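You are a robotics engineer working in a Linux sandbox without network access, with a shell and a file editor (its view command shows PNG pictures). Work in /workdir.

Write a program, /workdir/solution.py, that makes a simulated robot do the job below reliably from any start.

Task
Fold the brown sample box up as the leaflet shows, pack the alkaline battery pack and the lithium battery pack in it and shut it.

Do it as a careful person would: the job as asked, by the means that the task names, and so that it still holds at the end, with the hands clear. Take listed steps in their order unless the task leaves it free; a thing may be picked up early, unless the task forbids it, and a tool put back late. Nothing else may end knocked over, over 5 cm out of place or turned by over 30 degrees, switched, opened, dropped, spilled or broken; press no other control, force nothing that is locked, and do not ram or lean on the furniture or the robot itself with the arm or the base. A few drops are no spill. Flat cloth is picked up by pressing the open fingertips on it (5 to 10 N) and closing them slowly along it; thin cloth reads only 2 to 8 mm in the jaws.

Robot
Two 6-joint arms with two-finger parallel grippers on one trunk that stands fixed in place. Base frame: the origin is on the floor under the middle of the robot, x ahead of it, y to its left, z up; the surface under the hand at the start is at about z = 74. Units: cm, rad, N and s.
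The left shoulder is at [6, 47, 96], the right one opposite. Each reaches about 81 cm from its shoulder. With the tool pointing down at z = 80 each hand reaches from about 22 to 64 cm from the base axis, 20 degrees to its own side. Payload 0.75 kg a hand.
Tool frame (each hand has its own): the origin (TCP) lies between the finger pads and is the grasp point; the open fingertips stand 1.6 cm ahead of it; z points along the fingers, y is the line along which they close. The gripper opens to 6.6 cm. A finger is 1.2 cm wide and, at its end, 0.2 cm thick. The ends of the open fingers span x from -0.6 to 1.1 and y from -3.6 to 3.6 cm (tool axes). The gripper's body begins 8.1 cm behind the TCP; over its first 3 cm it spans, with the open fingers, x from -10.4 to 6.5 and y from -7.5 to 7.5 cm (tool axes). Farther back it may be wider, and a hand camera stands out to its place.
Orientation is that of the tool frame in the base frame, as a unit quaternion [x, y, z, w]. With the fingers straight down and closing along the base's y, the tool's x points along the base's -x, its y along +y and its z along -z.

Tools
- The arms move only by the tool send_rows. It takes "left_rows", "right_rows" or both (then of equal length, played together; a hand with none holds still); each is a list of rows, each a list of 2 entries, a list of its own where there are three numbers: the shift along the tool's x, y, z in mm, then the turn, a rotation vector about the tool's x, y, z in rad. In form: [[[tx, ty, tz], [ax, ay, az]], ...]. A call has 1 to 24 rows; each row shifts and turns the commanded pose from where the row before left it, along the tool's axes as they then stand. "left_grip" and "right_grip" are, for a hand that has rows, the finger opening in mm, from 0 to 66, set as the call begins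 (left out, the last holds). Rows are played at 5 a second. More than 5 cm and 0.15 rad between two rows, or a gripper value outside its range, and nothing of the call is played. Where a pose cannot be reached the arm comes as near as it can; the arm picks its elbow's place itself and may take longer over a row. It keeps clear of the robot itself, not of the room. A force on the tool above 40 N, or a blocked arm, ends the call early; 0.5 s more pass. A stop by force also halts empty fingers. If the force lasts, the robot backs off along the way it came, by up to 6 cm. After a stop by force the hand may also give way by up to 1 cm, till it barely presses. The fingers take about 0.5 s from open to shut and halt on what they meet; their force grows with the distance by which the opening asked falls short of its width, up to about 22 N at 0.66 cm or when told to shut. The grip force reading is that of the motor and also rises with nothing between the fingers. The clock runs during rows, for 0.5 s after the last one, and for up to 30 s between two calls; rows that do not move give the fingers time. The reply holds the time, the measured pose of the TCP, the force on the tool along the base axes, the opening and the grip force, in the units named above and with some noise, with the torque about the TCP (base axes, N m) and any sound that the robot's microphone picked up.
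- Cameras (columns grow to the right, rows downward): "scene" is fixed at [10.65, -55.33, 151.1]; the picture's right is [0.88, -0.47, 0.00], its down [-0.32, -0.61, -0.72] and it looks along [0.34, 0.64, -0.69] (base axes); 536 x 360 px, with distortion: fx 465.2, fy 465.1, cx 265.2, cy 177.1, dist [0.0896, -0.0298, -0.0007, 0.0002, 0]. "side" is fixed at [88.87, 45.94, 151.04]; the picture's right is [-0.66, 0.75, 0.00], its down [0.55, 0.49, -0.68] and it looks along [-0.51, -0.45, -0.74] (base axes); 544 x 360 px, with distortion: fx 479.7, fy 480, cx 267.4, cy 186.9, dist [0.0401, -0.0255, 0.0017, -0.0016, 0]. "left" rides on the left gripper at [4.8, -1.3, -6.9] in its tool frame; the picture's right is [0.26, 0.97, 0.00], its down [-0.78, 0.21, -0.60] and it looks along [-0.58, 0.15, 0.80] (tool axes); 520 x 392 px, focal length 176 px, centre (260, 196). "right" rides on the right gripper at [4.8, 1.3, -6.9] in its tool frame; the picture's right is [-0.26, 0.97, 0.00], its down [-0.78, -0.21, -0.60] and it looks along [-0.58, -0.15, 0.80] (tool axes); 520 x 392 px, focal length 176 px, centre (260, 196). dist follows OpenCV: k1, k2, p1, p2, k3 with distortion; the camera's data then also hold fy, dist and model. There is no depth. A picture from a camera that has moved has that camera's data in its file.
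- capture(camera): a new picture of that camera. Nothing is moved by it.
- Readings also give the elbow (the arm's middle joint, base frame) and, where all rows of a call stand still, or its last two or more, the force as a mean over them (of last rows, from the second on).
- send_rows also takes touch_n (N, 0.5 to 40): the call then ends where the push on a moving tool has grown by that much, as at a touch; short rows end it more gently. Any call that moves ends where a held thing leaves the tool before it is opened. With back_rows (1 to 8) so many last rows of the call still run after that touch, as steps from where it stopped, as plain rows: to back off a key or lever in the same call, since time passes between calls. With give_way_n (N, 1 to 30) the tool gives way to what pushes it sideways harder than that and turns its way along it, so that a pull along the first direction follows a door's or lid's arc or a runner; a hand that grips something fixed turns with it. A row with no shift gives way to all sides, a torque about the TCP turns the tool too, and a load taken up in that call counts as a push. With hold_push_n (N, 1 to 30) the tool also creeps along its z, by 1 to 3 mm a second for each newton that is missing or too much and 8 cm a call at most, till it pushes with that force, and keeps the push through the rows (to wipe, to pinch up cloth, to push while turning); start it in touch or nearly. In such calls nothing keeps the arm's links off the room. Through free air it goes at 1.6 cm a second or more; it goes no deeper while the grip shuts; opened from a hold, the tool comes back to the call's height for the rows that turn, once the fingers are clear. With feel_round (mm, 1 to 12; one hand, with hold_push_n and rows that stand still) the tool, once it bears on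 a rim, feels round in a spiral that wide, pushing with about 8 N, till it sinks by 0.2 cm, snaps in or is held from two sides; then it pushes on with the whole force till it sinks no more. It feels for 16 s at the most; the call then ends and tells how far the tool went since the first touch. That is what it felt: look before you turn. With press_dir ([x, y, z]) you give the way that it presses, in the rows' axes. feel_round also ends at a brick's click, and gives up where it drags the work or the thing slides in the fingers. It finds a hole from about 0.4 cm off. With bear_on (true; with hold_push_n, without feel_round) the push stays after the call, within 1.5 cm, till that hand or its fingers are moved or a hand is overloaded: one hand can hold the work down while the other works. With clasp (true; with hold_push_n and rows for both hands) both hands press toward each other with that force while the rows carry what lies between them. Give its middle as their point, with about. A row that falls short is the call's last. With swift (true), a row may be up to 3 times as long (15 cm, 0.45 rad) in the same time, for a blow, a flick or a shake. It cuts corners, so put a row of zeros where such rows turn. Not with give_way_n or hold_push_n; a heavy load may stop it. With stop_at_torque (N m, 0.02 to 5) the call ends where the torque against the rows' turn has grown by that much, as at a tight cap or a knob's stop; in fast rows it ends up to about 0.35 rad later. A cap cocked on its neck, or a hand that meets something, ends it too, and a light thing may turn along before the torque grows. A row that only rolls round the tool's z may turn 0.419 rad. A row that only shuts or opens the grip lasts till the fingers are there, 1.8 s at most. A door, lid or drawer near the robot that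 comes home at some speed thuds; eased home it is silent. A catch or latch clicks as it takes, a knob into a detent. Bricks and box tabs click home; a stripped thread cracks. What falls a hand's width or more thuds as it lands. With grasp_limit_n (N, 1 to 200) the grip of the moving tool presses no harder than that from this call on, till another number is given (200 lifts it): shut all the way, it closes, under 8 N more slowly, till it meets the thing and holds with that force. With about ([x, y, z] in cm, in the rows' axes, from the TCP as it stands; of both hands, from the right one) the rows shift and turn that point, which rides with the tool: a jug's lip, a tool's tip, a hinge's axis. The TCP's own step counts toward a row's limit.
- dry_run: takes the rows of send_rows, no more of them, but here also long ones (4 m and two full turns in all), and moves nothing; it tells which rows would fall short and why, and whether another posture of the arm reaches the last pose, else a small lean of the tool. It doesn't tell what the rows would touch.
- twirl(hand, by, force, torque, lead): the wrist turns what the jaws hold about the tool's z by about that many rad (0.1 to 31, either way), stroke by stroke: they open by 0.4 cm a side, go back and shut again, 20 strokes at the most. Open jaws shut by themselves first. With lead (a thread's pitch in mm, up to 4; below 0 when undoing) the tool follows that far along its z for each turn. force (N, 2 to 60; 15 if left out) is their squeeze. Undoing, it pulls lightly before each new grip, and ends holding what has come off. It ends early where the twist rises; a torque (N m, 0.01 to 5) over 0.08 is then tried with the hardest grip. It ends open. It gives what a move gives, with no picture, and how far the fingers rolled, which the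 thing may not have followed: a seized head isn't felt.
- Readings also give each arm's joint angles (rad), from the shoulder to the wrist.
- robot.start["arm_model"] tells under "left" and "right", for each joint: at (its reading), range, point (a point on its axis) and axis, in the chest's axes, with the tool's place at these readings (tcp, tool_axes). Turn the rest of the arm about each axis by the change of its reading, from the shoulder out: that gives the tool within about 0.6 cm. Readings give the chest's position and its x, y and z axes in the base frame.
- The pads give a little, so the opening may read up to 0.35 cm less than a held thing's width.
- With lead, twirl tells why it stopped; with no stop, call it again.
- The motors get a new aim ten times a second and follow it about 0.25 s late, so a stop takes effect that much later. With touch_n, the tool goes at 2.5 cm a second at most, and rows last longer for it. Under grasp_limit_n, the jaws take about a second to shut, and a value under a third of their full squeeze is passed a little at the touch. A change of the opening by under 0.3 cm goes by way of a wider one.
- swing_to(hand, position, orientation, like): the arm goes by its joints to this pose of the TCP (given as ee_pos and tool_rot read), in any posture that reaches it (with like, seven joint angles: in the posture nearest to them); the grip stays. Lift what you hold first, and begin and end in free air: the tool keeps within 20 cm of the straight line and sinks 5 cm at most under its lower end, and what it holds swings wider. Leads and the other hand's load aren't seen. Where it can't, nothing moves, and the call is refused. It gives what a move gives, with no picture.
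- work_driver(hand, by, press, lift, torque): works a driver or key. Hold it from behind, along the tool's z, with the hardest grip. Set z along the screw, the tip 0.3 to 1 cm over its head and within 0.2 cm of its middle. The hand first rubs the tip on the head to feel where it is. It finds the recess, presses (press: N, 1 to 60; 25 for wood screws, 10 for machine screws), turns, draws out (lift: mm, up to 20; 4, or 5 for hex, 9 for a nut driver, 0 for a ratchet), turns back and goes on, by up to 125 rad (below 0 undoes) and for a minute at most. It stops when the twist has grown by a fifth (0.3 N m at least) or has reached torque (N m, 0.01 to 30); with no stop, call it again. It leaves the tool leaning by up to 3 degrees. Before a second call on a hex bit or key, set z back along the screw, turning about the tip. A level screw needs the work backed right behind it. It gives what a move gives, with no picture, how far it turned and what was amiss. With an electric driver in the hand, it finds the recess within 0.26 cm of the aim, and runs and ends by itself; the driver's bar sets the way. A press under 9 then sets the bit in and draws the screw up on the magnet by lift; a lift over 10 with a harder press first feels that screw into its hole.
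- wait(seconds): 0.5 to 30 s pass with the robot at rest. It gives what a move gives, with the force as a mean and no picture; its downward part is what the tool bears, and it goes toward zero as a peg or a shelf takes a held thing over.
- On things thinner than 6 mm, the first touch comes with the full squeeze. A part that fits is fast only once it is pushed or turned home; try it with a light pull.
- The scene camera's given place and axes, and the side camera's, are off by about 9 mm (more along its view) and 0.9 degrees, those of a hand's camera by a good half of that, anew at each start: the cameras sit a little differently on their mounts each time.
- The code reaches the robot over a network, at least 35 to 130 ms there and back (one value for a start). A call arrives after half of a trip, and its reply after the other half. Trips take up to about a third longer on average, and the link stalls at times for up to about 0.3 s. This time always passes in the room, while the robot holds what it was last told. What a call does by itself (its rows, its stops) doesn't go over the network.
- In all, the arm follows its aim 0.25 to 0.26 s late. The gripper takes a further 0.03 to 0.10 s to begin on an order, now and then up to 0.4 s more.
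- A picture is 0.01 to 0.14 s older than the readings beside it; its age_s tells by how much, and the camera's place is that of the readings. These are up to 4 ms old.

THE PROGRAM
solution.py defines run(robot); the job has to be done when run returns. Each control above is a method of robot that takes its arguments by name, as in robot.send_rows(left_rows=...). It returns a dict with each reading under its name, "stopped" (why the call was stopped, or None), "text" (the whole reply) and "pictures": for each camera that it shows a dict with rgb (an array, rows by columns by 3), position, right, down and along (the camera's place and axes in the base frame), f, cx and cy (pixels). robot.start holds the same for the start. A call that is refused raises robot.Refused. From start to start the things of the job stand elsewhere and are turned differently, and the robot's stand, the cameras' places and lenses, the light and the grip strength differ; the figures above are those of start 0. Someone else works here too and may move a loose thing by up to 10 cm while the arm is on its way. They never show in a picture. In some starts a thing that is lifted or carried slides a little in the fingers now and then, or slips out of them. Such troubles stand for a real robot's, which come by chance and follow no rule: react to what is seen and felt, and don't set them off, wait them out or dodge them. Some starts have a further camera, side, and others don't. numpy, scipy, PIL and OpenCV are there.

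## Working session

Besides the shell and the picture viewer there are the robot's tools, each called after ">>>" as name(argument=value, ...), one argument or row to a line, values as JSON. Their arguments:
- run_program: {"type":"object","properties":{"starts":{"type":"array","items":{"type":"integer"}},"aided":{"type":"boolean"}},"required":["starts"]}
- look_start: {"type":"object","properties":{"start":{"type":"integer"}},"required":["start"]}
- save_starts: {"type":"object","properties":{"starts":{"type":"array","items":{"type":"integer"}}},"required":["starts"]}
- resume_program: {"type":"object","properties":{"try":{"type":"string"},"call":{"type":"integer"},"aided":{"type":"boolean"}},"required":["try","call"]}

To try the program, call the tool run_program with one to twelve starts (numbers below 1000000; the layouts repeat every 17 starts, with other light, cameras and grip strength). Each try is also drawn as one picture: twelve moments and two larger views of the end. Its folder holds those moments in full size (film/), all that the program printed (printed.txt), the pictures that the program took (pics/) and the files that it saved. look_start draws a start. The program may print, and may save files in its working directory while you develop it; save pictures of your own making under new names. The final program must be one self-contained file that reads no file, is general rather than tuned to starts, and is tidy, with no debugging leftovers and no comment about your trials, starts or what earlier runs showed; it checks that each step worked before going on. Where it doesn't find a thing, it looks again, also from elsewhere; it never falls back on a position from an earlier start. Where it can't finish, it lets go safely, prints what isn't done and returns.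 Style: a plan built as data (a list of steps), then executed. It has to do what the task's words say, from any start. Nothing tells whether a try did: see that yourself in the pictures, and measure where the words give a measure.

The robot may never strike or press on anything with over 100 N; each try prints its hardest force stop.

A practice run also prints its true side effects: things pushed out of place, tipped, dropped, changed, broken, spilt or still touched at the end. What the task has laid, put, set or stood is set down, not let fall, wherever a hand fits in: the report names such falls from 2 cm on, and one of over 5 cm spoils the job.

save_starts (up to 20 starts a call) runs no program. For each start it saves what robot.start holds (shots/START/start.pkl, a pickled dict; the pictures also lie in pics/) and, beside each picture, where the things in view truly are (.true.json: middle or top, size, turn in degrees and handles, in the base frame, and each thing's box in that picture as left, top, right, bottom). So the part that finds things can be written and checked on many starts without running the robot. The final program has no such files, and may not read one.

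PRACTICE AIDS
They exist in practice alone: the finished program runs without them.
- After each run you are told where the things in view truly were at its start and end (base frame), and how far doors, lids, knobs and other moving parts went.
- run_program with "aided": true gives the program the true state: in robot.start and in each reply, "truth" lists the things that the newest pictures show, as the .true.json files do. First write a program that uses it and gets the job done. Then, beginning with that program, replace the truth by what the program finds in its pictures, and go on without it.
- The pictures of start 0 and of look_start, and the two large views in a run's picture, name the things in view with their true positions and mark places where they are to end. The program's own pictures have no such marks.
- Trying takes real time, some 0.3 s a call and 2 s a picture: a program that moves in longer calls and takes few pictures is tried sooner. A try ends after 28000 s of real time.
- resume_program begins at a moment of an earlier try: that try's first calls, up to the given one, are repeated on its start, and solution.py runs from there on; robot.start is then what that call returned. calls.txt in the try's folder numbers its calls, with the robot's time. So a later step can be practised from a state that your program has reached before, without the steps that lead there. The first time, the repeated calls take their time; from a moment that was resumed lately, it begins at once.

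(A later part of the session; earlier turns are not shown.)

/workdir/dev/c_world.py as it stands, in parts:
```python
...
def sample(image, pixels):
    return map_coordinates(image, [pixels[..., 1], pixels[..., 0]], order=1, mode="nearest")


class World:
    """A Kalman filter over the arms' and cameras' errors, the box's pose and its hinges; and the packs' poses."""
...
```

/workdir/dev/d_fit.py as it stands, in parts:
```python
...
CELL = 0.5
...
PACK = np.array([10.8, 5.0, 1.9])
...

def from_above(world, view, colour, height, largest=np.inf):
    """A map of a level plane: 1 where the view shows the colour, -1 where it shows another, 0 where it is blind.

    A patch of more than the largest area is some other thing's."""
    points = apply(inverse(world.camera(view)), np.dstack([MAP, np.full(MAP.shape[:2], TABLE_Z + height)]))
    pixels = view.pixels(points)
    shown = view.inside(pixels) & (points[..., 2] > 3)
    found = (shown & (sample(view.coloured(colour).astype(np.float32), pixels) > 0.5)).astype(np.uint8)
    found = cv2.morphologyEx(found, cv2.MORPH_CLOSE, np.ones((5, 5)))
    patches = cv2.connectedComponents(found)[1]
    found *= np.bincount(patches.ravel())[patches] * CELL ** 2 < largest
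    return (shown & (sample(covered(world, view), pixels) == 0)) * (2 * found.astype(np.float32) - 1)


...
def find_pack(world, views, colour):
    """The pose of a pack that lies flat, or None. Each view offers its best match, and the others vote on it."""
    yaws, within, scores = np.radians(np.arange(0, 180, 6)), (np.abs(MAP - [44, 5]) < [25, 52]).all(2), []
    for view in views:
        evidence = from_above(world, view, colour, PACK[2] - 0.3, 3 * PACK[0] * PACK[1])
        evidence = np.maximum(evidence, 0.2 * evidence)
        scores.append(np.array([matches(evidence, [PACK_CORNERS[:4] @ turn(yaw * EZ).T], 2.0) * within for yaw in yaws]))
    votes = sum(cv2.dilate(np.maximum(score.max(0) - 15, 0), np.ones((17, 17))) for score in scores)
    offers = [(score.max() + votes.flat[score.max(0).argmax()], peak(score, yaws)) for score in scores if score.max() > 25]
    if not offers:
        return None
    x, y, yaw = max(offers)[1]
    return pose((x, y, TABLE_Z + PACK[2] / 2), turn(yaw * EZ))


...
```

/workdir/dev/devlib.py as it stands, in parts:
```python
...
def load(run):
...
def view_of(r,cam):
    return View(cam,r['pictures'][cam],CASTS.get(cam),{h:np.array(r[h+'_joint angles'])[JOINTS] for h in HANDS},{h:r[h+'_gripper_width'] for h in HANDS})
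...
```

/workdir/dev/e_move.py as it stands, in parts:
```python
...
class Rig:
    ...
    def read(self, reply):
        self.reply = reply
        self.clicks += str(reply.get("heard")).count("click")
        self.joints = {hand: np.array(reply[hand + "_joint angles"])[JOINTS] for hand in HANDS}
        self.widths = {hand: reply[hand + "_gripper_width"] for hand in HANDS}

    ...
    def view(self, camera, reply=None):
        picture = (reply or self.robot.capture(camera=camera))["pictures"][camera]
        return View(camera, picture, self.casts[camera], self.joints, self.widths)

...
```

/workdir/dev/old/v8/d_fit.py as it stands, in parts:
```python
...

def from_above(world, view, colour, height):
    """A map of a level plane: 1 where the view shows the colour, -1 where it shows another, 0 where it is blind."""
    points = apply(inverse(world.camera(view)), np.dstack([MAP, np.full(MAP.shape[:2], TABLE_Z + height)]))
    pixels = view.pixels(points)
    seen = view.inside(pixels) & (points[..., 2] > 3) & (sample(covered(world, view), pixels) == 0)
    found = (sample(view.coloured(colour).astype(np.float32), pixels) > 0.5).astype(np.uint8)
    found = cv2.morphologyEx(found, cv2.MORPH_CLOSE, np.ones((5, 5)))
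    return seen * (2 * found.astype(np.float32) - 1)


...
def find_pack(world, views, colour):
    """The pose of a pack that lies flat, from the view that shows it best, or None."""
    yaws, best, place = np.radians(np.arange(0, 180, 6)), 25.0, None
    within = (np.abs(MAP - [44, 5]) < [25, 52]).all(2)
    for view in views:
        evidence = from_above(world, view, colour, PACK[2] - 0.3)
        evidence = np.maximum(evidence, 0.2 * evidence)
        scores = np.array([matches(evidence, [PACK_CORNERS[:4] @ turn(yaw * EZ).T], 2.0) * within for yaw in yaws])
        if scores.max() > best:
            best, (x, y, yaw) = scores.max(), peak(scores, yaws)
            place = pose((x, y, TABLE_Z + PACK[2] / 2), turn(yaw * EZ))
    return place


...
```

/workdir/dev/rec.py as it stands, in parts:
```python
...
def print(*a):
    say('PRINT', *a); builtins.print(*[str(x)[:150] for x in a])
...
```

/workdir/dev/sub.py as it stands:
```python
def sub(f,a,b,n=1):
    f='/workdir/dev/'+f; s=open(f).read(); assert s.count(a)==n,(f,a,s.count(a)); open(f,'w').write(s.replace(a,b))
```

```bash
cd /workdir/dev; python3 - <<'E'
from sub import *
sub('d_fit.py','def from_above(world, view, colour, height, largest=np.inf):','def from_above(world, view, colour, height):',1)
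sub('d_fit.py',"A patch of more than the largest area is some other thing's.","A patch of a pack's colour that is too large, or dark all over, is some other thing's.",1)
sub('d_fit.py','''    patches = cv2.connectedComponents(found)[1]
    found *= np.bincount(patches.ravel())[patches] * CELL ** 2 < largest
''','''    if colour != "brown":
        patches, light = cv2.connectedComponents(found)[1], sample(view.grey, pixels) > 0.45 * np.percentile(view.grey, 80)
        area, lit = (CELL ** 2 * np.bincount(patches.ravel(), cells.ravel())[patches] for cells in (found, light))
        found *= (area < 3 * PACK[0] * PACK[1]) & (lit > 0.1 * area)
''',1)
sub('d_fit.py','PACK[2] - 0.3, 3 * PACK[0] * PACK[1])','PACK[2] - 0.3)',1)
E
(python3 fp2.py 0 > /tmp/f0 & python3 fp2.py 1 > /tmp/f1; wait); cat /tmp/f0 /tmp/f1 | python3 -c "
import sys,re
for l in sys.stdin:
    o,n=l.split('NEW'); o=list(map(int,re.findall(r'-?\d+',o.split('OLD')[1]))); n=list(map(int,re.findall(r'-?\d+',n)))
    if max(n)>9 or any(b==-1 and 0<=a<10 for a,b in zip(o,n)): print(l,end='')
"; cat pk2.py; cat devlib.py
```

```text
# pk2.py RUN...: refit all pack looks from disturbed priors; compare with the logged fit
from devlib import *
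import time
rng=np.random.default_rng(0)
for run in sys.argv[1:]:
    L,N=load(run); st=[v for kk,v in N.items() if kk[0]=='mark'][0]['start']; w=World(st); E={'see':[],'carry':[]}; prev=None; t0=time.time(); cnt=0
    for key,n in N.items():
        if key[0]!='pack' or n['what']=='UNSEEN' or (run.endswith('34') and key[1]>545): continue
        k=key[1]; w.x=n['x']; j=max(i for i in range(k+1) if 'left' in L[i][2]['pictures'] and L[i][0]=='capture'); v=view_of(L[j][2],'left'); tool=w.tool('left',v.joints['left'])
        ref=n['place']
        if n['what']=='carry':
            if prev is not None: ref=tool@prev
            prev=inverse(tool)@n['place']
            tests=[np.zeros(6),np.array([1.0*rng.choice([-1,1]),0,0,0,.1*rng.normal(),0])]
        else: prev=None; tests=[np.array([*rng.normal(size=2)*.9,0,0,0,.12*rng.normal()])]
        for d in tests:
            p=ref@nudge(d); cnt+=1
            for sp in ([[0.8, 0.1, 0.3, 0.02, 0.1, 0.02]] if n['what']=='carry' else ([1.5, 1.5, 0.8, 0.08, 0.15, 0.25], [0.4, 0.4, 0.3, 0.05, 0.1, 0.08])): p=None if p is None else fit_pack(w,v,n['colour'],p,sp)
            e=np.full(6,9.) if p is None else gap(ref,p); e[3:]=np.degrees(e[3:]); E[n['what']].append(np.abs(e))
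            if np.abs(e[:3]).max()>.4 or np.abs(e[3:]).max()>4: print('  ',run,k,n['what'],n['colour'],d,e)
    print(run,{k:np.median(v,0) for k,v in E.items()},'%.2f s'%((time.time()-t0)/cnt))
import pickle, sys, glob, os, numpy as np, cv2
np.set_printoptions(precision=2,suppress=True,linewidth=200)
D='/workdir/dev/'
def source(files): return ''.join(open(D+f).read() for f in files)
def parts(): return sorted(os.path.basename(f) for f in glob.glob(D+'[a-z]_*.py'))
exec(compile(source(parts()),'sol','exec'))
CASTS={}
def load(run):
    f=glob.glob(f'/workdir/runs/{run}*/log.pkl')[0]; d=pickle.load(open(f,'rb')); L=d['log']; last={}
    for n,kw,r in L:
        for k,v in last.items():
            if k not in('pictures','stopped','text'): r.setdefault(k,v)
        last=r
        for p in r['pictures'].values(): p['rgb']=cv2.imdecode(p['rgb'],1)
    CASTS.update({c:colour_cast(p['rgb']) for c,p in L[0][2]['pictures'].items()})
    return L,d['notes']
def view_of(r,cam):
    return View(cam,r['pictures'][cam],CASTS.get(cam),{h:np.array(r[h+'_joint angles'])[JOINTS] for h in HANDS},{h:r[h+'_gripper_width'] for h in HANDS})
def overlay(w,v,x=None,S=2,mask=True):
    x=w.x if x is None else x
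    im=cv2.resize(v.lens['rgb'][...,::-1],None,fx=S,fy=S,interpolation=cv2.INTER_CUBIC); im=(255*(im/255.)**.8).astype(np.uint8)
    m=covered(w,v,w.packs.values()); e=Edges(w,v,x,m)
    for p,k in zip(e.pixels,e.kind): cv2.circle(im,tuple((((p+.5)*S-.5)*4).round().astype(int)),5,[(255,0,0),(0,160,0),(0,0,255)][k],-1,shift=2)
    if mask: cv2.drawContours(im,cv2.findContours(cv2.resize(m,None,fx=S,fy=S),cv2.RETR_LIST,cv2.CHAIN_APPROX_SIMPLE)[0],-1,(0,255,255),1)
    return im
def sheet(ims,cols,name='a'):
    H=max(i.shape[0] for i in ims);W=max(i.shape[1] for i in ims); out=np.zeros((H*-(-len(ims)//cols),W*cols,3),np.uint8)
    for k,i in enumerate(ims): out[k//cols*H:k//cols*H+i.shape[0],k%cols*W:k%cols*W+i.shape[1]]=i
    cv2.imwrite(f'/workdir/v/{name}.png',out)
```

```bash
cd /workdir/dev; cat > fp5.py <<'E'
from devlib import *
O={}; exec(''.join(open(f).read() for f in sorted(glob.glob('old/v8/[a-z]_*.py'))),O)
tot=np.zeros((2,3),int)
for run in sys.argv[1:]:
    L,N=load(run); st=[v for kk,v in N.items() if kk[0]=='mark'][0]['start']; w=World(st)
    for key,n in N.items():
        if key[0]!='pack' or n['what']!='see': continue
        k=key[1]; w.x=n['x']; j=max(i for i in range(k+1) if 'left' in L[i][2]['pictures'] and L[i][0]=='capture'); v=view_of(L[j][2],'left')
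        e=[-1 if p is None else np.hypot(*(p-n['place'])[:2,3]) for p in (O['find_pack'](w,[v],n['colour']),find_pack(w,[v],n['colour']))]
        for i in (0,1): tot[i,0 if e[i]<0 else 1 if e[i]<2.5 else 2]+=1
        if abs(e[0]-e[1])>.6: print(run,k,n['colour'],e)
print(tot)
E
(python3 fp5.py 058_start{85,90,95,99,100,101} > /tmp/f0 & python3 fp5.py 058_start{87,79,80,81,88,86} > /tmp/f1; wait); cat /tmp/f0 /tmp/f1
```

```text
[[ 0 77  3]
 [ 0 77  3]]
[[ 0 87  0]
 [ 0 87  0]]
```

View /workdir/runs/059_start117/film.png

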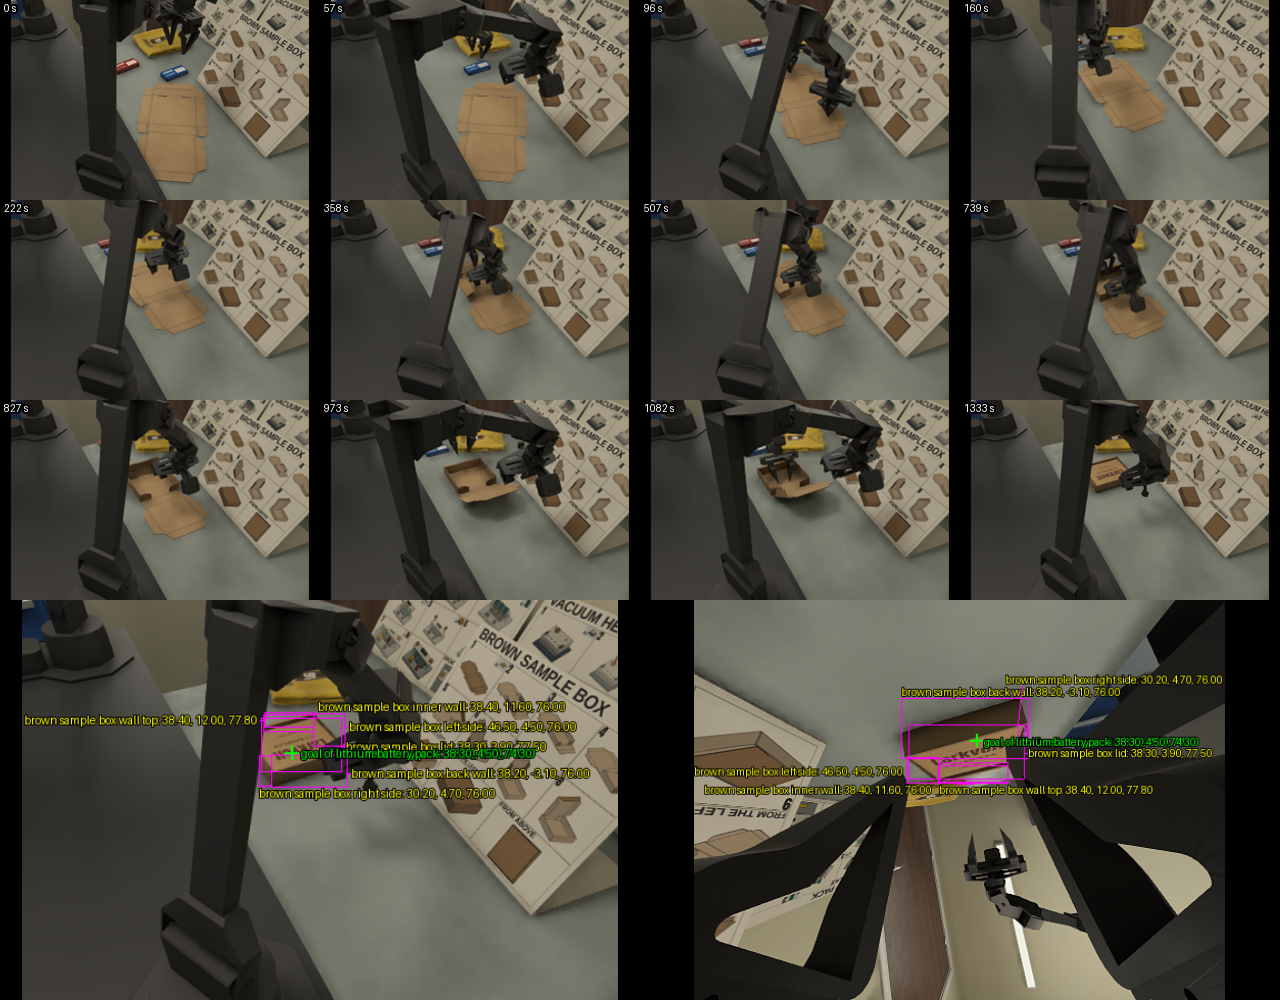

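```bash
cd /workdir/dev; ls; wc -l [a-z]_*.py; ls ../runs | tail -5
```

```text
a_geom.py
an8.py
an9.py
b_arm.py
build.sh
c_world.py
clear.py
col.py
col2.py
col3.py
d_fit.py
devlib.py
e_move.py
ev.py
ev2.py
ev3.py
fp.py
fp2.py
fp3.py
fp4.py
fp5.py
fr.py
g_hands.py
gw.py
h_steps.py
hg.py
i_packs.py
j_plan.py
l2.sh
lg.sh
lidst.py
m1.py
m2.py
m3.py
mkmark.py
mock.py
mont.py
mv.py
o1.py
o2.py
o3.py
old
old_find.txt
ov.py
pin.py
pk.py
pk2.py
rec.py
shares.py
st.sh
sub.py
t1.py
t2.py
t3.py
t4.py
t5.py
t6.py
t7.py
tuck.py
tw.py
x10.py
x11.py
x12.py
x8.py
xinj.py
xlib.py
xp.py
   145 a_geom.py
    53 b_arm.py
   208 c_world.py
   330 d_fit.py
   183 e_move.py
   222 g_hands.py
   510 h_steps.py
   225 i_packs.py
   149 j_plan.py
  2025 total
059_start112
059_start115
059_start117
059_start118
061_start112
```

```bash
cd /workdir/dev; ls [a-z]_*.py; mkdir -p old/v9; cat [a-j]_*.py > old/v9/solution.txt; diff old/v8/solution.txt old/v9/solution.txt; cp old/v9/solution.txt ../solution.py; python3 -c "import ast;ast.parse(open('/workdir/solution.py').read());print('ok')"; ls /workdir/runs | tail -20
```

```text
a_geom.py
b_arm.py
c_world.py
d_fit.py
e_move.py
g_hands.py
h_steps.py
i_packs.py
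j_plan.py
639c639,641
<     """A map of a level plane: 1 where the view shows the colour, -1 where it shows another, 0 where it is blind."""
---
>     """A map of a level plane: 1 where the view shows the colour, -1 where it shows another, 0 where it is blind.
> 
>     A patch of a pack's colour that is too large, or dark all over, is some other thing's."""
642,643c644,645
<     seen = view.inside(pixels) & (points[..., 2] > 3) & (sample(covered(world, view), pixels) == 0)
<     found = (sample(view.coloured(colour).astype(np.float32), pixels) > 0.5).astype(np.uint8)
---
>     shown = view.inside(pixels) & (points[..., 2] > 3)
>     found = (shown & (sample(view.coloured(colour).astype(np.float32), pixels) > 0.5)).astype(np.uint8)
645c647,651
<     return seen * (2 * found.astype(np.float32) - 1)
---
>     if colour != "brown":
>         patches, light = cv2.connectedComponents(found)[1], sample(view.grey, pixels) > 0.45 * np.percentile(view.grey, 80)
>         area, lit = (CELL ** 2 * np.bincount(patches.ravel(), cells.ravel())[patches] for cells in (found, light))
>         found *= (area < 3 * PACK[0] * PACK[1]) & (lit > 0.1 * area)
>     return (shown & (sample(covered(world, view), pixels) == 0)) * (2 * found.astype(np.float32) - 1)
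685,687c691,692
<     """The pose of a pack that lies flat, from the view that shows it best, or None."""
<     yaws, best, place = np.radians(np.arange(0, 180, 6)), 25.0, None
<     within = (np.abs(MAP - [44, 5]) < [25, 52]).all(2)
---
>     """The pose of a pack that lies flat, or None. Each view offers its best match, and the others vote on it."""
>     yaws, within, scores = np.radians(np.arange(0, 180, 6)), (np.abs(MAP - [44, 5]) < [25, 52]).all(2), []
691,695c696,702
<         scores = np.array([matches(evidence, [PACK_CORNERS[:4] @ turn(yaw * EZ).T], 2.0) * within for yaw in yaws])
<         if scores.max() > best:
<             best, (x, y, yaw) = scores.max(), peak(scores, yaws)
<             place = pose((x, y, TABLE_Z + PACK[2] / 2), turn(yaw * EZ))
<     return place
---
>         scores.append(np.array([matches(evidence, [PACK_CORNERS[:4] @ turn(yaw * EZ).T], 2.0) * within for yaw in yaws]))
>     votes = sum(cv2.dilate(np.maximum(score.max(0) - 15, 0), np.ones((17, 17))) for score in scores)
>     offers = [(score.max() + votes.flat[score.max(0).argmax()], peak(score, yaws)) for score in scores if score.max() > 25]
>     if not offers:
>         return None
>     x, y, yaw = max(offers)[1]
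>     return pose((x, y, TABLE_Z + PACK[2] / 2), turn(yaw * EZ))
ok
058_start85
058_start86
058_start87
058_start88
058_start90
058_start95
058_start99
059_start102
059_start104
059_start106
059_start107
059_start108
059_start109
059_start110
059_start111
059_start112
059_start115
059_start117
059_start118
061_start112
```

```bash
cd /workdir; sed -n 1,700p solution.py | cut -c1-200 | head -420
```

```text
"""Fold the sample box, pack both battery packs in it and shut it.

Lengths are in cm, hinge angles in degrees. The box frame has its origin on the
table under the middle of the box's floor, y toward the lid and z up.
"""
import re

import cv2
import numpy as np
from scipy.ndimage import gaussian_filter, map_coordinates
from scipy.optimize import least_squares
from scipy.spatial.transform import Rotation

HANDS = ("left", "right")
TABLE_Z = 74.0
EX, EY, EZ = np.eye(3)


class Failed(Exception):
    """A step could not be done."""


# ---------------------------------------------------------------- geometry

def unit(v):
    v = np.asarray(v, float)
    return v / np.linalg.norm(v)


def skew(v):
    return np.array([[0, -v[2], v[1]], [v[2], 0, -v[0]], [-v[1], v[0], 0]])


def turn(rotvec):
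    """Rotation matrix of a rotation vector."""
    k = skew(rotvec)
    a = np.linalg.norm(rotvec)
    if a < 1e-9:
        return np.eye(3) + k
    return np.eye(3) + np.sin(a) / a * k + (1 - np.cos(a)) / a ** 2 * k @ k


def rotvec_of(rot):
    return Rotation.from_matrix(rot).as_rotvec()


def pose(position=(0, 0, 0), rot=np.eye(3)):
    t = np.eye(4)
    t[:3, :3], t[:3, 3] = rot, position
    return t


def inverse(t):
    return pose(-t[:3, :3].T @ t[:3, 3], t[:3, :3].T)


def apply(t, points):
    return np.asarray(points, float) @ t[:3, :3].T + t[:3, 3]


def about(point, rotvec):
    """The turn by rotvec about an axis through point."""
    rot = turn(rotvec)
    return pose(point - rot @ point, rot)


def nudge(six):
    return pose(six[:3], turn(six[3:]))


def gap(a, b):
    """Shift and turn that lead from pose a to pose b, along the outer axes."""
    return np.r_[b[:3, 3] - a[:3, 3], rotvec_of(b[:3, :3] @ a[:3, :3].T)]


def blend(a, b, share):
    d = gap(a, b) * share
    return pose(a[:3, 3] + d[:3], turn(d[3:]) @ a[:3, :3])


def sind(degrees):
    return np.sin(np.radians(degrees))


def cosd(degrees):
    return np.cos(np.radians(degrees))


# ---------------------------------------------------------------- the blank

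CARD = 0.25
SIDE_X, END_Y, EAR_Y, WALL = 8.15, 7.65, 7.38, 3.7
TOP_Y, INNER_Y, LID_Y, FLAP_Y, WING_X = -11.35, -12.05, 11.35, 25.6, 7.8


def both_halves(half):
    return half + [(-x, y) for x, y in reversed(half)]


def blank_panels():
    """name -> (parent, point on the hinge, hinge axis, outline when flat)."""
    panels = {
        "floor": (None, (0, 0), EX, both_halves([(SIDE_X, -END_Y), (SIDE_X, END_Y)])),
        "front": ("floor", (0, -END_Y), -EX, both_halves([(8.28, TOP_Y), (8.28, -END_Y)])),
        "top": ("front", (0, TOP_Y), -EX, both_halves([(7.88, INNER_Y), (7.93, TOP_Y)])),
        "inner": ("top", (0, INNER_Y), -EX, both_halves(
            [(2.75, -15.42), (2.9, -15.7), (6.1, -15.7), (6.25, -15.42), (7.63, -15.42), (7.88, INNER_Y)])),
        "back": ("floor", (0, END_Y), EX, both_halves([(8.25, END_Y), (8.25, LID_Y)])),
        "lid": ("back", (0, LID_Y), EX, both_halves([(WING_X, LID_Y), (WING_X, FLAP_Y)])),
        "flap": ("lid", (0, FLAP_Y), EX, both_halves([(7.33, FLAP_Y), (6.1, 28.5)])),
    }
    ear = [(8.47, EAR_Y), (11.73, EAR_Y), (11.73, 9.95), (10.72, 11.85), (8.47, 11.85)]
    wing = [(WING_X, 12.05), (8.4, 12.15), (9.2, 12.7), (10.1, 13.75), (10.7, 15.0),
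            (10.7, 23.85), (WING_X, 25.0)]
    for s in (1, -1):
        side = [(SIDE_X, -EAR_Y), (11.9, -EAR_Y), (11.9, EAR_Y), (SIDE_X, EAR_Y)]
        panels["side", s] = ("floor", (s * SIDE_X, 0), -s * EY, [(s * x, y) for x, y in side])
        panels["wing", s] = ("lid", (s * WING_X, 0), -s * EY, [(s * x, y) for x, y in wing])
        for e in (1, -1):
            panels["ear", s, e] = (("side", s), (0, e * EAR_Y), e * EX, [(s * x, e * y) for x, y in ear])
    return panels


PANELS = blank_panels()
NAMES = list(PANELS)
HINGES = NAMES[1:]
SLOTS = [[(s * x, y) for x, y in ((2.68, -7.13), (6.33, -7.13), (6.33, -6.65), (2.68, -6.65))] for s in (1, -1)]


def hinge_point(name):
    return np.array([*PANELS[name][1], CARD / 2])


def panel_poses(angles):
    """Where each panel is carried from its flat place, in the box frame."""
    poses = {"floor": np.eye(4)}
    for name in HINGES:
        parent, _, axis, _ = PANELS[name]
        poses[name] = poses[parent] @ about(hinge_point(name), np.radians(angles.get(name, 0)) * axis)
    return poses


def lineage(name):
    """The hinges between the floor and this panel."""
    return [] if name == "floor" else lineage(PANELS[name][0]) + [name]


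# ---------------------------------------------------------------- the arms

JOINTS = [0, 1, 3, 4, 5, 6]
TIP_X, TIP_Z, TIP_HALF = 0.39, 1.6, 0.5


class Chain:
    """Kinematics of one arm, as its motors read."""

    def __init__(self, start, hand):
        model = start["arm_model"][hand]
        chest = pose(start["chest position"], Rotation.from_matrix(np.transpose(start["chest axes"])).as_matrix())
        self.at = np.array(model["at"])[JOINTS]
        self.low, self.high = np.array(model["range"])[JOINTS].T
        self.points = apply(chest, np.array(model["point"])[JOINTS])
        self.axes = np.array([unit(a) for a in np.array(model["axis"])[JOINTS]]) @ chest[:3, :3].T
        self.tool = chest @ pose(model["tcp"], Rotation.from_matrix(np.transpose(model["tool_axes"])).as_matrix())

    def links(self, q):
        """The tool's pose, and each joint's place and axis."""
        t, points, axes = np.eye(4), [], []
        for point, axis, angle in zip(self.points, self.axes, q - self.at):
            points.append(apply(t, point))
            axes.append(t[:3, :3] @ axis)
            t = t @ about(point, axis * angle)
        return t @ self.tool, np.array(points), np.array(axes)

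    def forward(self, q):
        return self.links(q)[0]

    def weight_levers(self, q):
        """How hard the arm's own weight bears on each joint; about 1 at the shoulder at full reach."""
        tool, points, axes = self.links(q)
        middles = (points[1] + points[2]) / 2, (points[2] + points[4]) / 2, (points[4] + tool[:3, 3]) / 2
        levers = np.zeros(6)
        for middle, last in zip(middles, (1, 2, 5)):
            levers[:last + 1] += (np.cross(middle - points, -EZ) * axes).sum(1)[:last + 1] / 120
        return levers

    def solve(self, target, q):
        """Joint angles near q for a tool pose, and by how much they miss it."""
        scale = np.array([1, 1, 1, 20, 20, 20])
        for _ in range(60):
            tool, points, axes = self.links(q)
            miss = gap(tool, target) * scale
            if np.linalg.norm(miss) < 0.005:
                break
            jac = np.hstack([np.cross(axes, tool[:3, 3] - points), 20 * axes]).T
            step = np.linalg.solve(jac.T @ jac + 0.5 * np.eye(6), jac.T @ miss)
            q = np.clip(q + step * min(1, 0.3 / np.abs(step).max()), self.low + 0.06, self.high - 0.06)
        return q, np.linalg.norm(miss)


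# ---------------------------------------------------------------- what the robot knows

def hand_camera_mount(hand):
    s = 1 if hand == "right" else -1
    right, along = unit([-0.2567 * s, 0.9665, 0]), unit([-0.5772, -0.1534 * s, 0.8021])
    down = unit(np.cross(along, right))
    return pose([4.75, 1.3 * s, -6.93], np.column_stack([np.cross(down, along), down, along]))


def tints(rgb):
    """The logarithms of red over green and of green over blue."""
    return -np.diff(np.log(gaussian_filter(rgb.astype(np.float32), (0.7, 0.7, 0)) + 6))


def colour_cast(rgb, guess=None):
    """The tint of what is grey: the usual one near a guess, or else among the picture's cooler tints."""
    tint = tints(rgb)[rgb.mean(2) > 55]
    cast = np.percentile(tint, 25, 0) if guess is None else guess
    for _ in range(2):
        near = (np.abs(tint - cast) < 0.07).all(1)
        cast = np.median(tint[near], 0) if near.sum() > 2000 else cast
    return cast


class View:
    """One picture without its camera's colour cast, with its lens and the arm's readings when it was taken."""

    def __init__(self, camera, picture, cast, joints, widths):
        self.camera, self.lens, self.joints, self.widths = camera, picture, joints, widths
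        red, blue = colour_cast(picture["rgb"], cast)
        self.rgb = ((picture["rgb"] + 6.0) * np.exp([-red, 0, blue]) - 6).clip(0).astype(np.float32)
        self.size = np.array(self.rgb.shape[1::-1])
        self.grey = gaussian_filter(self.rgb.mean(2), 0.7)
        self.warmth = gaussian_filter(self.rgb[..., 0] - self.rgb[..., 2], 0.7)
        self.brownness = self.warmth / (self.grey + 10)
        self.tint = tints(self.rgb)

    def coloured(self, colour):
        """The pixels of a colour, told by their tints."""
        a, b = self.tint[..., 0], self.tint[..., 1]
        if colour == "brown":
            return (a + b > 0.27) & (a > 0.1) & (a < 0.55) & (b > 0.1) & (b < 0.65)
        return a - 1.5 * np.maximum(b, 0) > 0.2 if colour == "red" else (b < -0.17) & (a < 0.03)

    def pixels(self, points):
        """Pixels of points that are given in the camera's frame."""
        lens = self.lens
        depth = np.maximum(points[..., 2], 0.3)
        x, y = points[..., 0] / depth, points[..., 1] / depth
        if "dist" in lens:
            k1, k2, p1, p2, k3 = lens["dist"]
            r = np.minimum(x * x + y * y, 1.5)
            g = 1 + r * (k1 + r * (k2 + r * k3))
            x, y = x * g + 2 * p1 * x * y + p2 * (r + 2 * x * x), y * g + p1 * (r + 2 * y * y) + 2 * p2 * x * y
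        return np.stack([lens["cx"] + lens["f"] * x, lens["cy"] + lens.get("fy", lens["f"]) * y], -1)

    def rays(self, pixels):
        centre, focal = [self.lens["cx"], self.lens["cy"]], self.lens["f"]
        rays = np.c_[(pixels - centre) / focal, np.ones(len(pixels))]
        rays[:, :2] += (pixels - self.pixels(rays)) / focal
        return rays

    def inside(self, pixels, margin=3):
        return ((pixels > margin) & (pixels < self.size - 1 - margin)).all(-1)


def sample(image, pixels):
    return map_coordinates(image, [pixels[..., 1], pixels[..., 0]], order=1, mode="nearest")


class World:
    """A Kalman filter over the arms' and cameras' errors, the box's pose and its hinges; and the packs' poses."""

    def __init__(self, start):
        self.chains = {hand: Chain(start, hand) for hand in HANDS}
        self.fixed = {name: pose(p["position"], Rotation.from_matrix(
            np.column_stack([p["right"], p["down"], p["along"]])).as_matrix())
            for name, p in start["pictures"].items() if name not in HANDS}
        spreads = {"box": [5, 5, 0.15, 0.001, 0.001, 0.3], "hinges": [0.2] * len(HINGES),
                   "jitter": [0.05] * 3 + [0.002] * 3}
        for hand in HANDS:
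            spreads[hand, "offsets"] = [0.025, 0.02, 0.02, 0.05, 0.04, 0.05]
            spreads[hand, "sag"] = [1e-4, 0.015, 0.015, 0.02, 0.02, 1e-4]
            spreads[hand] = [0.4, 0.4, 0.6] + [0.007] * 3
        for name in self.fixed:
            spreads[name] = [0.7, 0.7, 1.2] + [0.012] * 3
        ends = np.cumsum([len(s) for s in spreads.values()])
        self.index = {key: np.arange(end - len(s), end) for (key, s), end in zip(spreads.items(), ends)}
        self.spreads, self.packs, self.stowed = spreads, {}, {}
        self.x = np.zeros(ends[-1])
        self.cov = np.diag(np.concatenate(list(spreads.values())) ** 2)

    def reset(self, index, values, spreads):
        self.x[index] = values
        self.cov[index, :] = self.cov[:, index] = 0
        self.cov[index, index] = np.square(spreads)

    def place_box(self, x, y, yaw, shift=3.0, twist=0.15):
        self.reset(self.index["box"][[0, 1, 5]], [x, y, yaw], [shift, shift, twist])

    def box_may_have_moved(self, shift, twist):
        index = self.index["box"][[0, 1, 5]]
        self.cov[index, index] += np.square([shift, shift, twist])

    def hinges_may_have_turned(self, spread):
        index = self.index["hinges"]
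        self.cov[index, index] += spread ** 2

    def expect(self, name, angle, spread):
        self.reset(self.index["hinges"][[HINGES.index(name)]], [angle], [spread])

    def part(self, key, x=None):
        return (self.x if x is None else x)[self.index[key]]

    def angles(self, x=None):
        return dict(zip(HINGES, self.part("hinges", x)))

    def box(self, x=None):
        b = self.part("box", x)
        return pose(b[:3] + TABLE_Z * EZ, turn([b[3], b[4], 0]) @ turn(b[5] * EZ))

    def joint_errors(self, hand, q, x=None):
        return self.part((hand, "offsets"), x) + self.part((hand, "sag"), x) * self.chains[hand].weight_levers(q)

    def tool(self, hand, q, x=None):
        """Where the tool truly is at these readings."""
        return self.chains[hand].forward(q + self.joint_errors(hand, q, x))

    def readings_for(self, hand, target, q):
        """The readings, near q, at which the tool truly is at target, and the miss."""
        errors = self.joint_errors(hand, q)
        true, miss = self.chains[hand].solve(target, q + errors)
        return true - self.joint_errors(hand, true - errors), miss

    def mount(self, hand, x=None):
        return hand_camera_mount(hand) @ nudge(self.part(hand, x))

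    def camera(self, view, x=None):
        name = view.camera
        if name in HANDS:
            t = self.tool(name, view.joints[name], x) @ self.mount(name, x)
        else:
            t = self.fixed[name] @ nudge(self.part(name, x))
        return t @ nudge(self.part("jitter", x))

    def step(self, x, jac, residuals, weights):
        """One Gauss-Newton step from x, with the filter's state as the prior."""
        info = jac.T @ (jac * weights[:, None])
        cov = np.linalg.solve(np.eye(len(x)) + self.cov @ info, self.cov)
        return self.x + cov @ (info @ (x - self.x) - jac.T @ (weights * residuals)), (cov + cov.T) / 2


def finger_edges(width):
    """Points on the fingers' outline as the hand camera sees it, their tangents, and a point within."""
    points, tangents, within = [], [], []
    for s in (1, -1):
        near = np.array([TIP_X + TIP_HALF, s * (width / 2 - 0.04), TIP_Z])
        far = near - 2 * TIP_HALF * EX
        up_near, up_far = np.array([0.189, s * 0.477, -1]), np.array([-0.332, s * 0.084, -1])
        for a, b in ((0.8 * near + 0.2 * far, 0.2 * near + 0.8 * far), (near + 0.3 * up_near, near + 2.2 * up_near),
                     (far + 0.3 * up_far, far + 2.8 * up_far)):
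            points += list(np.linspace(a, b, 10))
            tangents += [b - a] * 10
            within += [(near + far + up_near + up_far) / 2] * 10
    return np.array(points), np.array(tangents), np.array(within)


def edge_normals(view, to_camera, points, tangents, outward):
    """Pixels of edge points, and the edges' normals in the picture."""
    pixels = view.pixels(apply(to_camera, points))
    along = view.pixels(apply(to_camera, points + 0.02 * tangents)) - pixels
    normals = along[:, ::-1] * [1, -1] / (np.linalg.norm(along, axis=1)[:, None] + 1e-9)
    out = view.pixels(apply(to_camera, points + 0.02 * outward)) - pixels
    return pixels, normals * np.where((out * normals).sum(1) < 0, -1, 1)[:, None]


def calibrate_mount(world, view):
    """Find how a hand camera sits on its gripper from the open fingers in its picture."""
    hand = view.camera
    points, tangents, within = finger_edges(view.widths[hand])
    light = gaussian_filter(view.rgb.max(2), 0.6)
    shade = np.log(light + 25)
    to_camera = inverse(hand_camera_mount(hand))
    _, normals = edge_normals(view, to_camera, points, tangents, points - within)
    sideways = np.arange(-1.6, 1.6, 0.08)
    shifts = np.stack(np.meshgrid(sideways, sideways, np.arange(-2, 2.1, 0.25)), -1).reshape(-1, 3)
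    pixels = view.pixels(apply(to_camera, points) - shifts[:, None])
    contrast = sample(shade, pixels + 2.5 * normals) - sample(shade, pixels - 2.5 * normals)
    x = world.x.copy()
    x[world.index[hand][:3]] = shifts[np.minimum(contrast, 0.5).mean(1).argmax()]
    for reach in (6, 4, 3, 2, 2):
        pixels, normals = edge_normals(view, inverse(world.mount(hand, x)), points, tangents, points - within)
        offsets = np.arange(-reach, reach + 0.01, 0.1)
        line = pixels[:, None] + normals[:, None] * offsets[:, None]
        rise = sample(light, line + normals[:, None]) - sample(light, line - normals[:, None])
        miss = -offsets[rise.argmax(1)]
        jac = np.zeros((len(points), len(x)))
        for i in world.index[hand]:
            moved = view.pixels(apply(inverse(world.mount(hand, x + 1e-4 * (np.arange(len(x)) == i))), points))
            jac[:, i] = ((moved - pixels) * normals).sum(1) / 1e-4
        found = rise.max(1) > 10
        x, cov = world.step(x, jac, miss, found / (1 + (3 * miss / reach) ** 2) / 0.7 ** 2)
    if np.mean(found & (np.abs(miss) < 0.8)) < 0.7:
        return False
    world.x, world.cov = x, cov
    return True


# ---------------------------------------------------------------- seeing the box

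GRID = 20


def flat_labels():
    """A map of the flat blank: which panel lies at each place, or -1."""
    labels = np.full((50 * GRID, 28 * GRID), -1, np.int32)
    for i, outline in [(i, PANELS[n][3]) for i, n in enumerate(NAMES)] + [(-1, slot) for slot in SLOTS]:
        corners = np.round(((np.array(outline) + [14, 18]) * GRID - 0.5) * 16).astype(np.int32)
        cv2.fillPoly(labels, [corners], i, shift=4)
    return labels
```

>>> run_program(
  starts=[129,119,124,133,134,135,146,120,122,126,128,130],
  aided=false,
)

```text
start 129: the program ran to its end; ended at 1127 s after 538 calls; force stops 0; side effects: none; picture: runs/062_start129/film.png
truly, at the start (base frame, cm): brown sample box middle [47.3, -8.8, 74.1], turned 168.0 degrees; alkaline battery pack middle [44.7, 17.7, 74.9], turned 105.0 degrees; brown sample box inside top [47.2, -9.0, 74.3], turned 168.0 degrees; lithium battery pack middle [58.3, 11.1, 74.9], turned -176.0 degrees; brown sample box right back ear middle [35.5, -16.0, 74.1], turned to 0.0 degrees (shut 90.0, open 0.0); brown sample box right side middle [37.5, -6.7, 74.1], turned to 0.0 degrees (shut 90.0, open 0.0); brown sample box right lid wing middle [34.5, -25.3, 74.1], turned to 0.0 degrees (shut 90.0, open 0.0); brown sample box back wall middle [45.3, -18.1, 74.1], turned to -0.0 degrees (shut 90.0, open 0.0); brown sample box right front ear middle [39.5, 2.6, 74.1], turned to 0.0 degrees (shut 90.0, open 0.0); brown sample box lid middle [43.4, -26.9, 74.1], turned to -0.0 degrees (shut 90.0, open 0.0); brown sample box front wall middle [49.2, 0.5, 74.1], turned to -0.0 degrees (shut 90.0, open 0.0); brown sample box wall top middle [49.7, 2.7, 74.1], turned to 0.0 degrees (shut 90.0, open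 0.0); brown sample box left back ear middle [55.1, -20.1, 74.1], turned to 0.0 degrees (shut 90.0, open 0.0); brown sample box left side middle [57.1, -10.9, 74.1], turned to 0.0 degrees (shut 90.0, open 0.0); brown sample box inner wall middle [50.1, 4.8, 74.1], turned to 0.0 degrees (shut 90.0, open 0.0); brown sample box lid flap middle [41.7, -35.3, 74.1], turned to 0.0 degrees (shut 90.0, open 0.0)
truly, at the end (base frame, cm): brown sample box middle [36.7, 2.7, 74.1], turned 179.0 degrees; alkaline battery pack middle [33.6, 2.5, 75.2], turned 89.0 degrees; brown sample box inside top [36.7, 2.5, 74.3], turned 179.0 degrees; lithium battery pack middle [40.0, 2.0, 75.2], turned 89.0 degrees; brown sample box wall top middle [36.8, 10.0, 77.8], turned to 89.8 degrees (shut 90.0, open 0.0); brown sample box front wall middle [36.8, 10.3, 76.0], turned to 89.2 degrees (shut 90.0, open 0.0); brown sample box inner wall middle [36.8, 9.6, 76.0], turned to 89.1 degrees (shut 90.0, open 0.0); brown sample box lid flap middle [36.8, 9.2, 75.7], turned to 86.5 degrees (shut 90.0, open 0.0); brown sample box back wall middle [36.6, -5.0, 76.0], turned to 89.1 degrees (shut 90.0, open 0.0); brown sample box left front ear middle [42.7, 9.9, 76.0], turned to 89.4 degrees (shut 90.0, open 0.0); brown sample box right back ear middle [30.5, -4.6, 76.0], turned to 90.0 degrees (shut 90.0, open 0.0); brown sample box lid middle [36.7, 2.1, 77.5], turned to 93.6 degrees (shut 90.0, open 0.0); brown sample box right side middle [28.5, 2.8, 76.0], turned to 89.8 degrees (shut 90.0, open 0.0); brown sample box right lid wing middle [28.9, 2.4, 76.1], turned to 88.2 degrees (shut 90.0, open 0.0); brown sample box left side middle [44.8, 2.5, 76.0], turned to 89.3 degrees (shut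 90.0, open 0.0); brown sample box left lid wing middle [44.4, 2.2, 76.1], turned to 88.2 degrees (shut 90.0, open 0.0)
truly, parts that move: brown sample box right back ear turns from 90 (shut) to 0 (open) degrees: 0 at the start, -70.5 to 155.4 on the way, 90 at the end; brown sample box right side turns from 90 (shut) to 0 (open) degrees: 0 at the start, 0 to 158.1 on the way, 89.8 at the end; brown sample box right lid wing turns from 90 (shut) to 0 (open) degrees: 0 at the start, 0 to 149.8 on the way, 88.2 at the end; brown sample box back wall turns from 90 (shut) to 0 (open) degrees: -0 at the start, -0.2 to 90.7 on the way, 89.1 at the end; brown sample box right front ear turns from 90 (shut) to 0 (open) degrees: 0 at the start, -70.5 to 155.5 on the way, 89.4 at the end; brown sample box lid turns from 90 (shut) to 0 (open) degrees: -0 at the start, -8.9 to 93.6 on the way, 93.6 at the end; brown sample box front wall turns from 90 (shut) to 0 (open) degrees: -0 at the start, -0.1 to 90.8 on the way, 89.2 at the end; brown sample box wall top turns from 90 (shut) to 0 (open) degrees: 0 at the start, 0 to 98.8 on the way, 89.8 at the end
The box is folded, packed and shut.

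start 119: the program ran to its end; ended at 1104 s after 552 calls; force stops 0; side effects: none; picture: runs/062_start119/film.png
truly, at the start (base frame, cm): brown sample box middle [48.7, -0.5, 74.1], turned -163.0 degrees; alkaline battery pack middle [38.2, 23.4, 74.9], turned -89.0 degrees; brown sample box inside top [48.7, -0.7, 74.3], turned -163.0 degrees; lithium battery pack middle [55.3, 24.2, 74.9], turned -143.0 degrees; brown sample box inner wall middle [44.7, 12.7, 74.1], turned to 0.0 degrees (shut 90.0, open 0.0); brown sample box wall top middle [45.3, 10.7, 74.1], turned to 0.0 degrees (shut 90.0, open 0.0); brown sample box right front ear middle [36.3, 5.8, 74.1], turned to 0.0 degrees (shut 90.0, open 0.0); brown sample box front wall middle [45.9, 8.6, 74.1], turned to -0.0 degrees (shut 90.0, open 0.0); brown sample box right side middle [39.1, -3.4, 74.1], turned to 0.0 degrees (shut 90.0, open 0.0); brown sample box right back ear middle [41.9, -12.5, 74.1], turned to 0.0 degrees (shut 90.0, open 0.0); brown sample box left front ear middle [55.5, 11.6, 74.1], turned to 0.0 degrees (shut 90.0, open 0.0); brown sample box right lid wing middle [45.4, -21.1, 74.1], turned to 0.0 degrees (shut 90.0, open 0.0); brown sample box back wall middle [51.4, -9.6, 74.1], turned to -0.0 degrees (shut 90.0, open 0.0); brown sample box left side middle [58.3, 2.4, 74.1], turned to 0.0 degrees (shut 90.0, open 0.0); brown sample box lid middle [54.1, -18.3, 74.1], turned to -0.0 degrees (shut 90.0, open 0.0)
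truly, at the end (base frame, cm): brown sample box middle [37.3, 1.6, 74.1], turned -178.0 degrees; alkaline battery pack middle [34.0, 1.1, 75.2], turned -89.0 degrees; brown sample box inside top [37.3, 1.4, 74.3], turned -178.0 degrees; lithium battery pack middle [40.3, 1.4, 75.2], turned 91.0 degrees; brown sample box wall top middle [37.0, 8.9, 77.8], turned to 91.7 degrees (shut 90.0, open 0.0); brown sample box front wall middle [37.0, 9.3, 76.0], turned to 89.2 degrees (shut 90.0, open 0.0); brown sample box inner wall middle [37.0, 8.5, 76.0], turned to 87.2 degrees (shut 90.0, open 0.0); brown sample box lid flap middle [37.0, 8.2, 75.7], turned to 86.3 degrees (shut 90.0, open 0.0); brown sample box back wall middle [37.6, -6.1, 76.0], turned to 88.9 degrees (shut 90.0, open 0.0); brown sample box left back ear middle [43.7, -5.5, 76.0], turned to 89.4 degrees (shut 90.0, open 0.0); brown sample box right back ear middle [31.6, -6.0, 76.0], turned to 89.4 degrees (shut 90.0, open 0.0); brown sample box lid middle [37.3, 1.0, 77.5], turned to 93.7 degrees (shut 90.0, open 0.0); brown sample box right side middle [29.2, 1.2, 76.0], turned to 89.3 degrees (shut 90.0, open 0.0); brown sample box right lid wing middle [29.6, 0.9, 76.1], turned to 87.9 degrees (shut 90.0, open 0.0); brown sample box left side middle [45.5, 1.9, 76.0], turned to 89.3 degrees (shut 90.0, open 0.0); brown sample box left lid wing middle [45.1, 1.5, 76.1], turned to 86.9 degrees (shut 90.0, open 0.0)
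truly, parts that move: brown sample box inner wall turns from 90 (shut) to 0 (open) degrees: 0 at the start, 0 to 109.1 on the way, 87.2 at the end; brown sample box wall top turns from 90 (shut) to 0 (open) degrees: 0 at the start, 0 to 98.4 on the way, 91.7 at the end; brown sample box right front ear turns from 90 (shut) to 0 (open) degrees: 0 at the start, -34.7 to 152.9 on the way, 89.4 at the end; brown sample box front wall turns from 90 (shut) to 0 (open) degrees: -0 at the start, -0.2 to 90.8 on the way, 89.2 at the end; brown sample box right side turns from 90 (shut) to 0 (open) degrees: 0 at the start, 0 to 148.1 on the way, 89.3 at the end; brown sample box right back ear turns from 90 (shut) to 0 (open) degrees: 0 at the start, -34.7 to 147 on the way, 89.4 at the end; brown sample box left front ear turns from 90 (shut) to 0 (open) degrees: 0 at the start, -28.1 to 149.9 on the way, 89.4 at the end; brown sample box right lid wing turns from 90 (shut) to 0 (open) degrees: 0 at the start, -0.2 to 149.2 on the way, 87.9 at the end
move the packs out of the way: the blue pack has slipped out
The box is folded, packed and shut.

start 124: the program ran to its end; ended at 1109 s after 540 calls; force stops 0; side effects: none; picture: runs/062_start124/film.png
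truly, at the start (base frame, cm): brown sample box middle [33.8, -14.9, 74.1], turned 1.0 degrees; alkaline battery pack middle [31.4, 23.9, 74.9], turned -98.0 degrees; brown sample box inside top [33.8, -14.7, 74.3], turned 1.0 degrees; lithium battery pack middle [45.2, 20.2, 74.9], turned -84.0 degrees; brown sample box lid flap middle [33.4, 12.2, 74.1], turned to 0.0 degrees (shut 90.0, open 0.0); brown sample box right lid wing middle [42.6, 4.0, 74.1], turned to 0.0 degrees (shut 90.0, open 0.0); brown sample box lid middle [33.5, 3.6, 74.1], turned to -0.0 degrees (shut 90.0, open 0.0); brown sample box left lid wing middle [24.4, 3.7, 74.1], turned to 0.0 degrees (shut 90.0, open 0.0); brown sample box back wall middle [33.6, -5.4, 74.1], turned to -0.0 degrees (shut 90.0, open 0.0); brown sample box right back ear middle [43.6, -5.3, 74.1], turned to 0.0 degrees (shut 90.0, open 0.0); brown sample box left side middle [23.7, -15.0, 74.1], turned to 0.0 degrees (shut 90.0, open 0.0); brown sample box front wall middle [33.9, -24.4, 74.1], turned to -0.0 degrees (shut 90.0, open 0.0); brown sample box right side middle [43.8, -14.8, 74.1], turned to 0.0 degrees (shut 90.0, open 0.0); brown sample box left back ear middle [23.6, -5.6, 74.1], turned to 0.0 degrees (shut 90.0, open 0.0); brown sample box wall top middle [33.9, -26.6, 74.1], turned to 0.0 degrees (shut 90.0, open 0.0); brown sample box left front ear middle [23.9, -24.6, 74.1], turned to 0.0 degrees (shut 90.0, open 0.0)
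truly, at the end (base frame, cm): brown sample box middle [37.7, -2.9, 74.1], turned -1.0 degrees; alkaline battery pack middle [34.5, -2.3, 75.2], turned -91.0 degrees; brown sample box inside top [37.7, -2.7, 74.3], turned -1.0 degrees; lithium battery pack middle [41.1, -3.0, 75.2], turned 90.0 degrees; brown sample box wall top middle [37.6, -10.2, 77.8], turned to 92.5 degrees (shut 90.0, open 0.0); brown sample box front wall middle [37.6, -10.5, 76.0], turned to 89.2 degrees (shut 90.0, open 0.0); brown sample box inner wall middle [37.6, -9.8, 76.0], turned to 86.4 degrees (shut 90.0, open 0.0); brown sample box lid flap middle [37.6, -9.4, 75.8], turned to 85.0 degrees (shut 90.0, open 0.0); brown sample box back wall middle [37.8, 4.9, 76.0], turned to 87.9 degrees (shut 90.0, open 0.0); brown sample box left back ear middle [31.7, 4.6, 76.0], turned to 89.3 degrees (shut 90.0, open 0.0); brown sample box right back ear middle [43.8, 4.4, 76.0], turned to 89.3 degrees (shut 90.0, open 0.0); brown sample box lid middle [37.7, -2.2, 77.5], turned to 94.6 degrees (shut 90.0, open 0.0); brown sample box right side middle [45.9, -3.0, 76.0], turned to 89.4 degrees (shut 90.0, open 0.0); brown sample box right lid wing middle [45.4, -2.5, 76.1], turned to 88.8 degrees (shut 90.0, open 0.0); brown sample box left side middle [29.5, -2.7, 76.0], turned to 89.6 degrees (shut 90.0, open 0.0); brown sample box left lid wing middle [29.9, -2.3, 76.1], turned to 87.5 degrees (shut 90.0, open 0.0)
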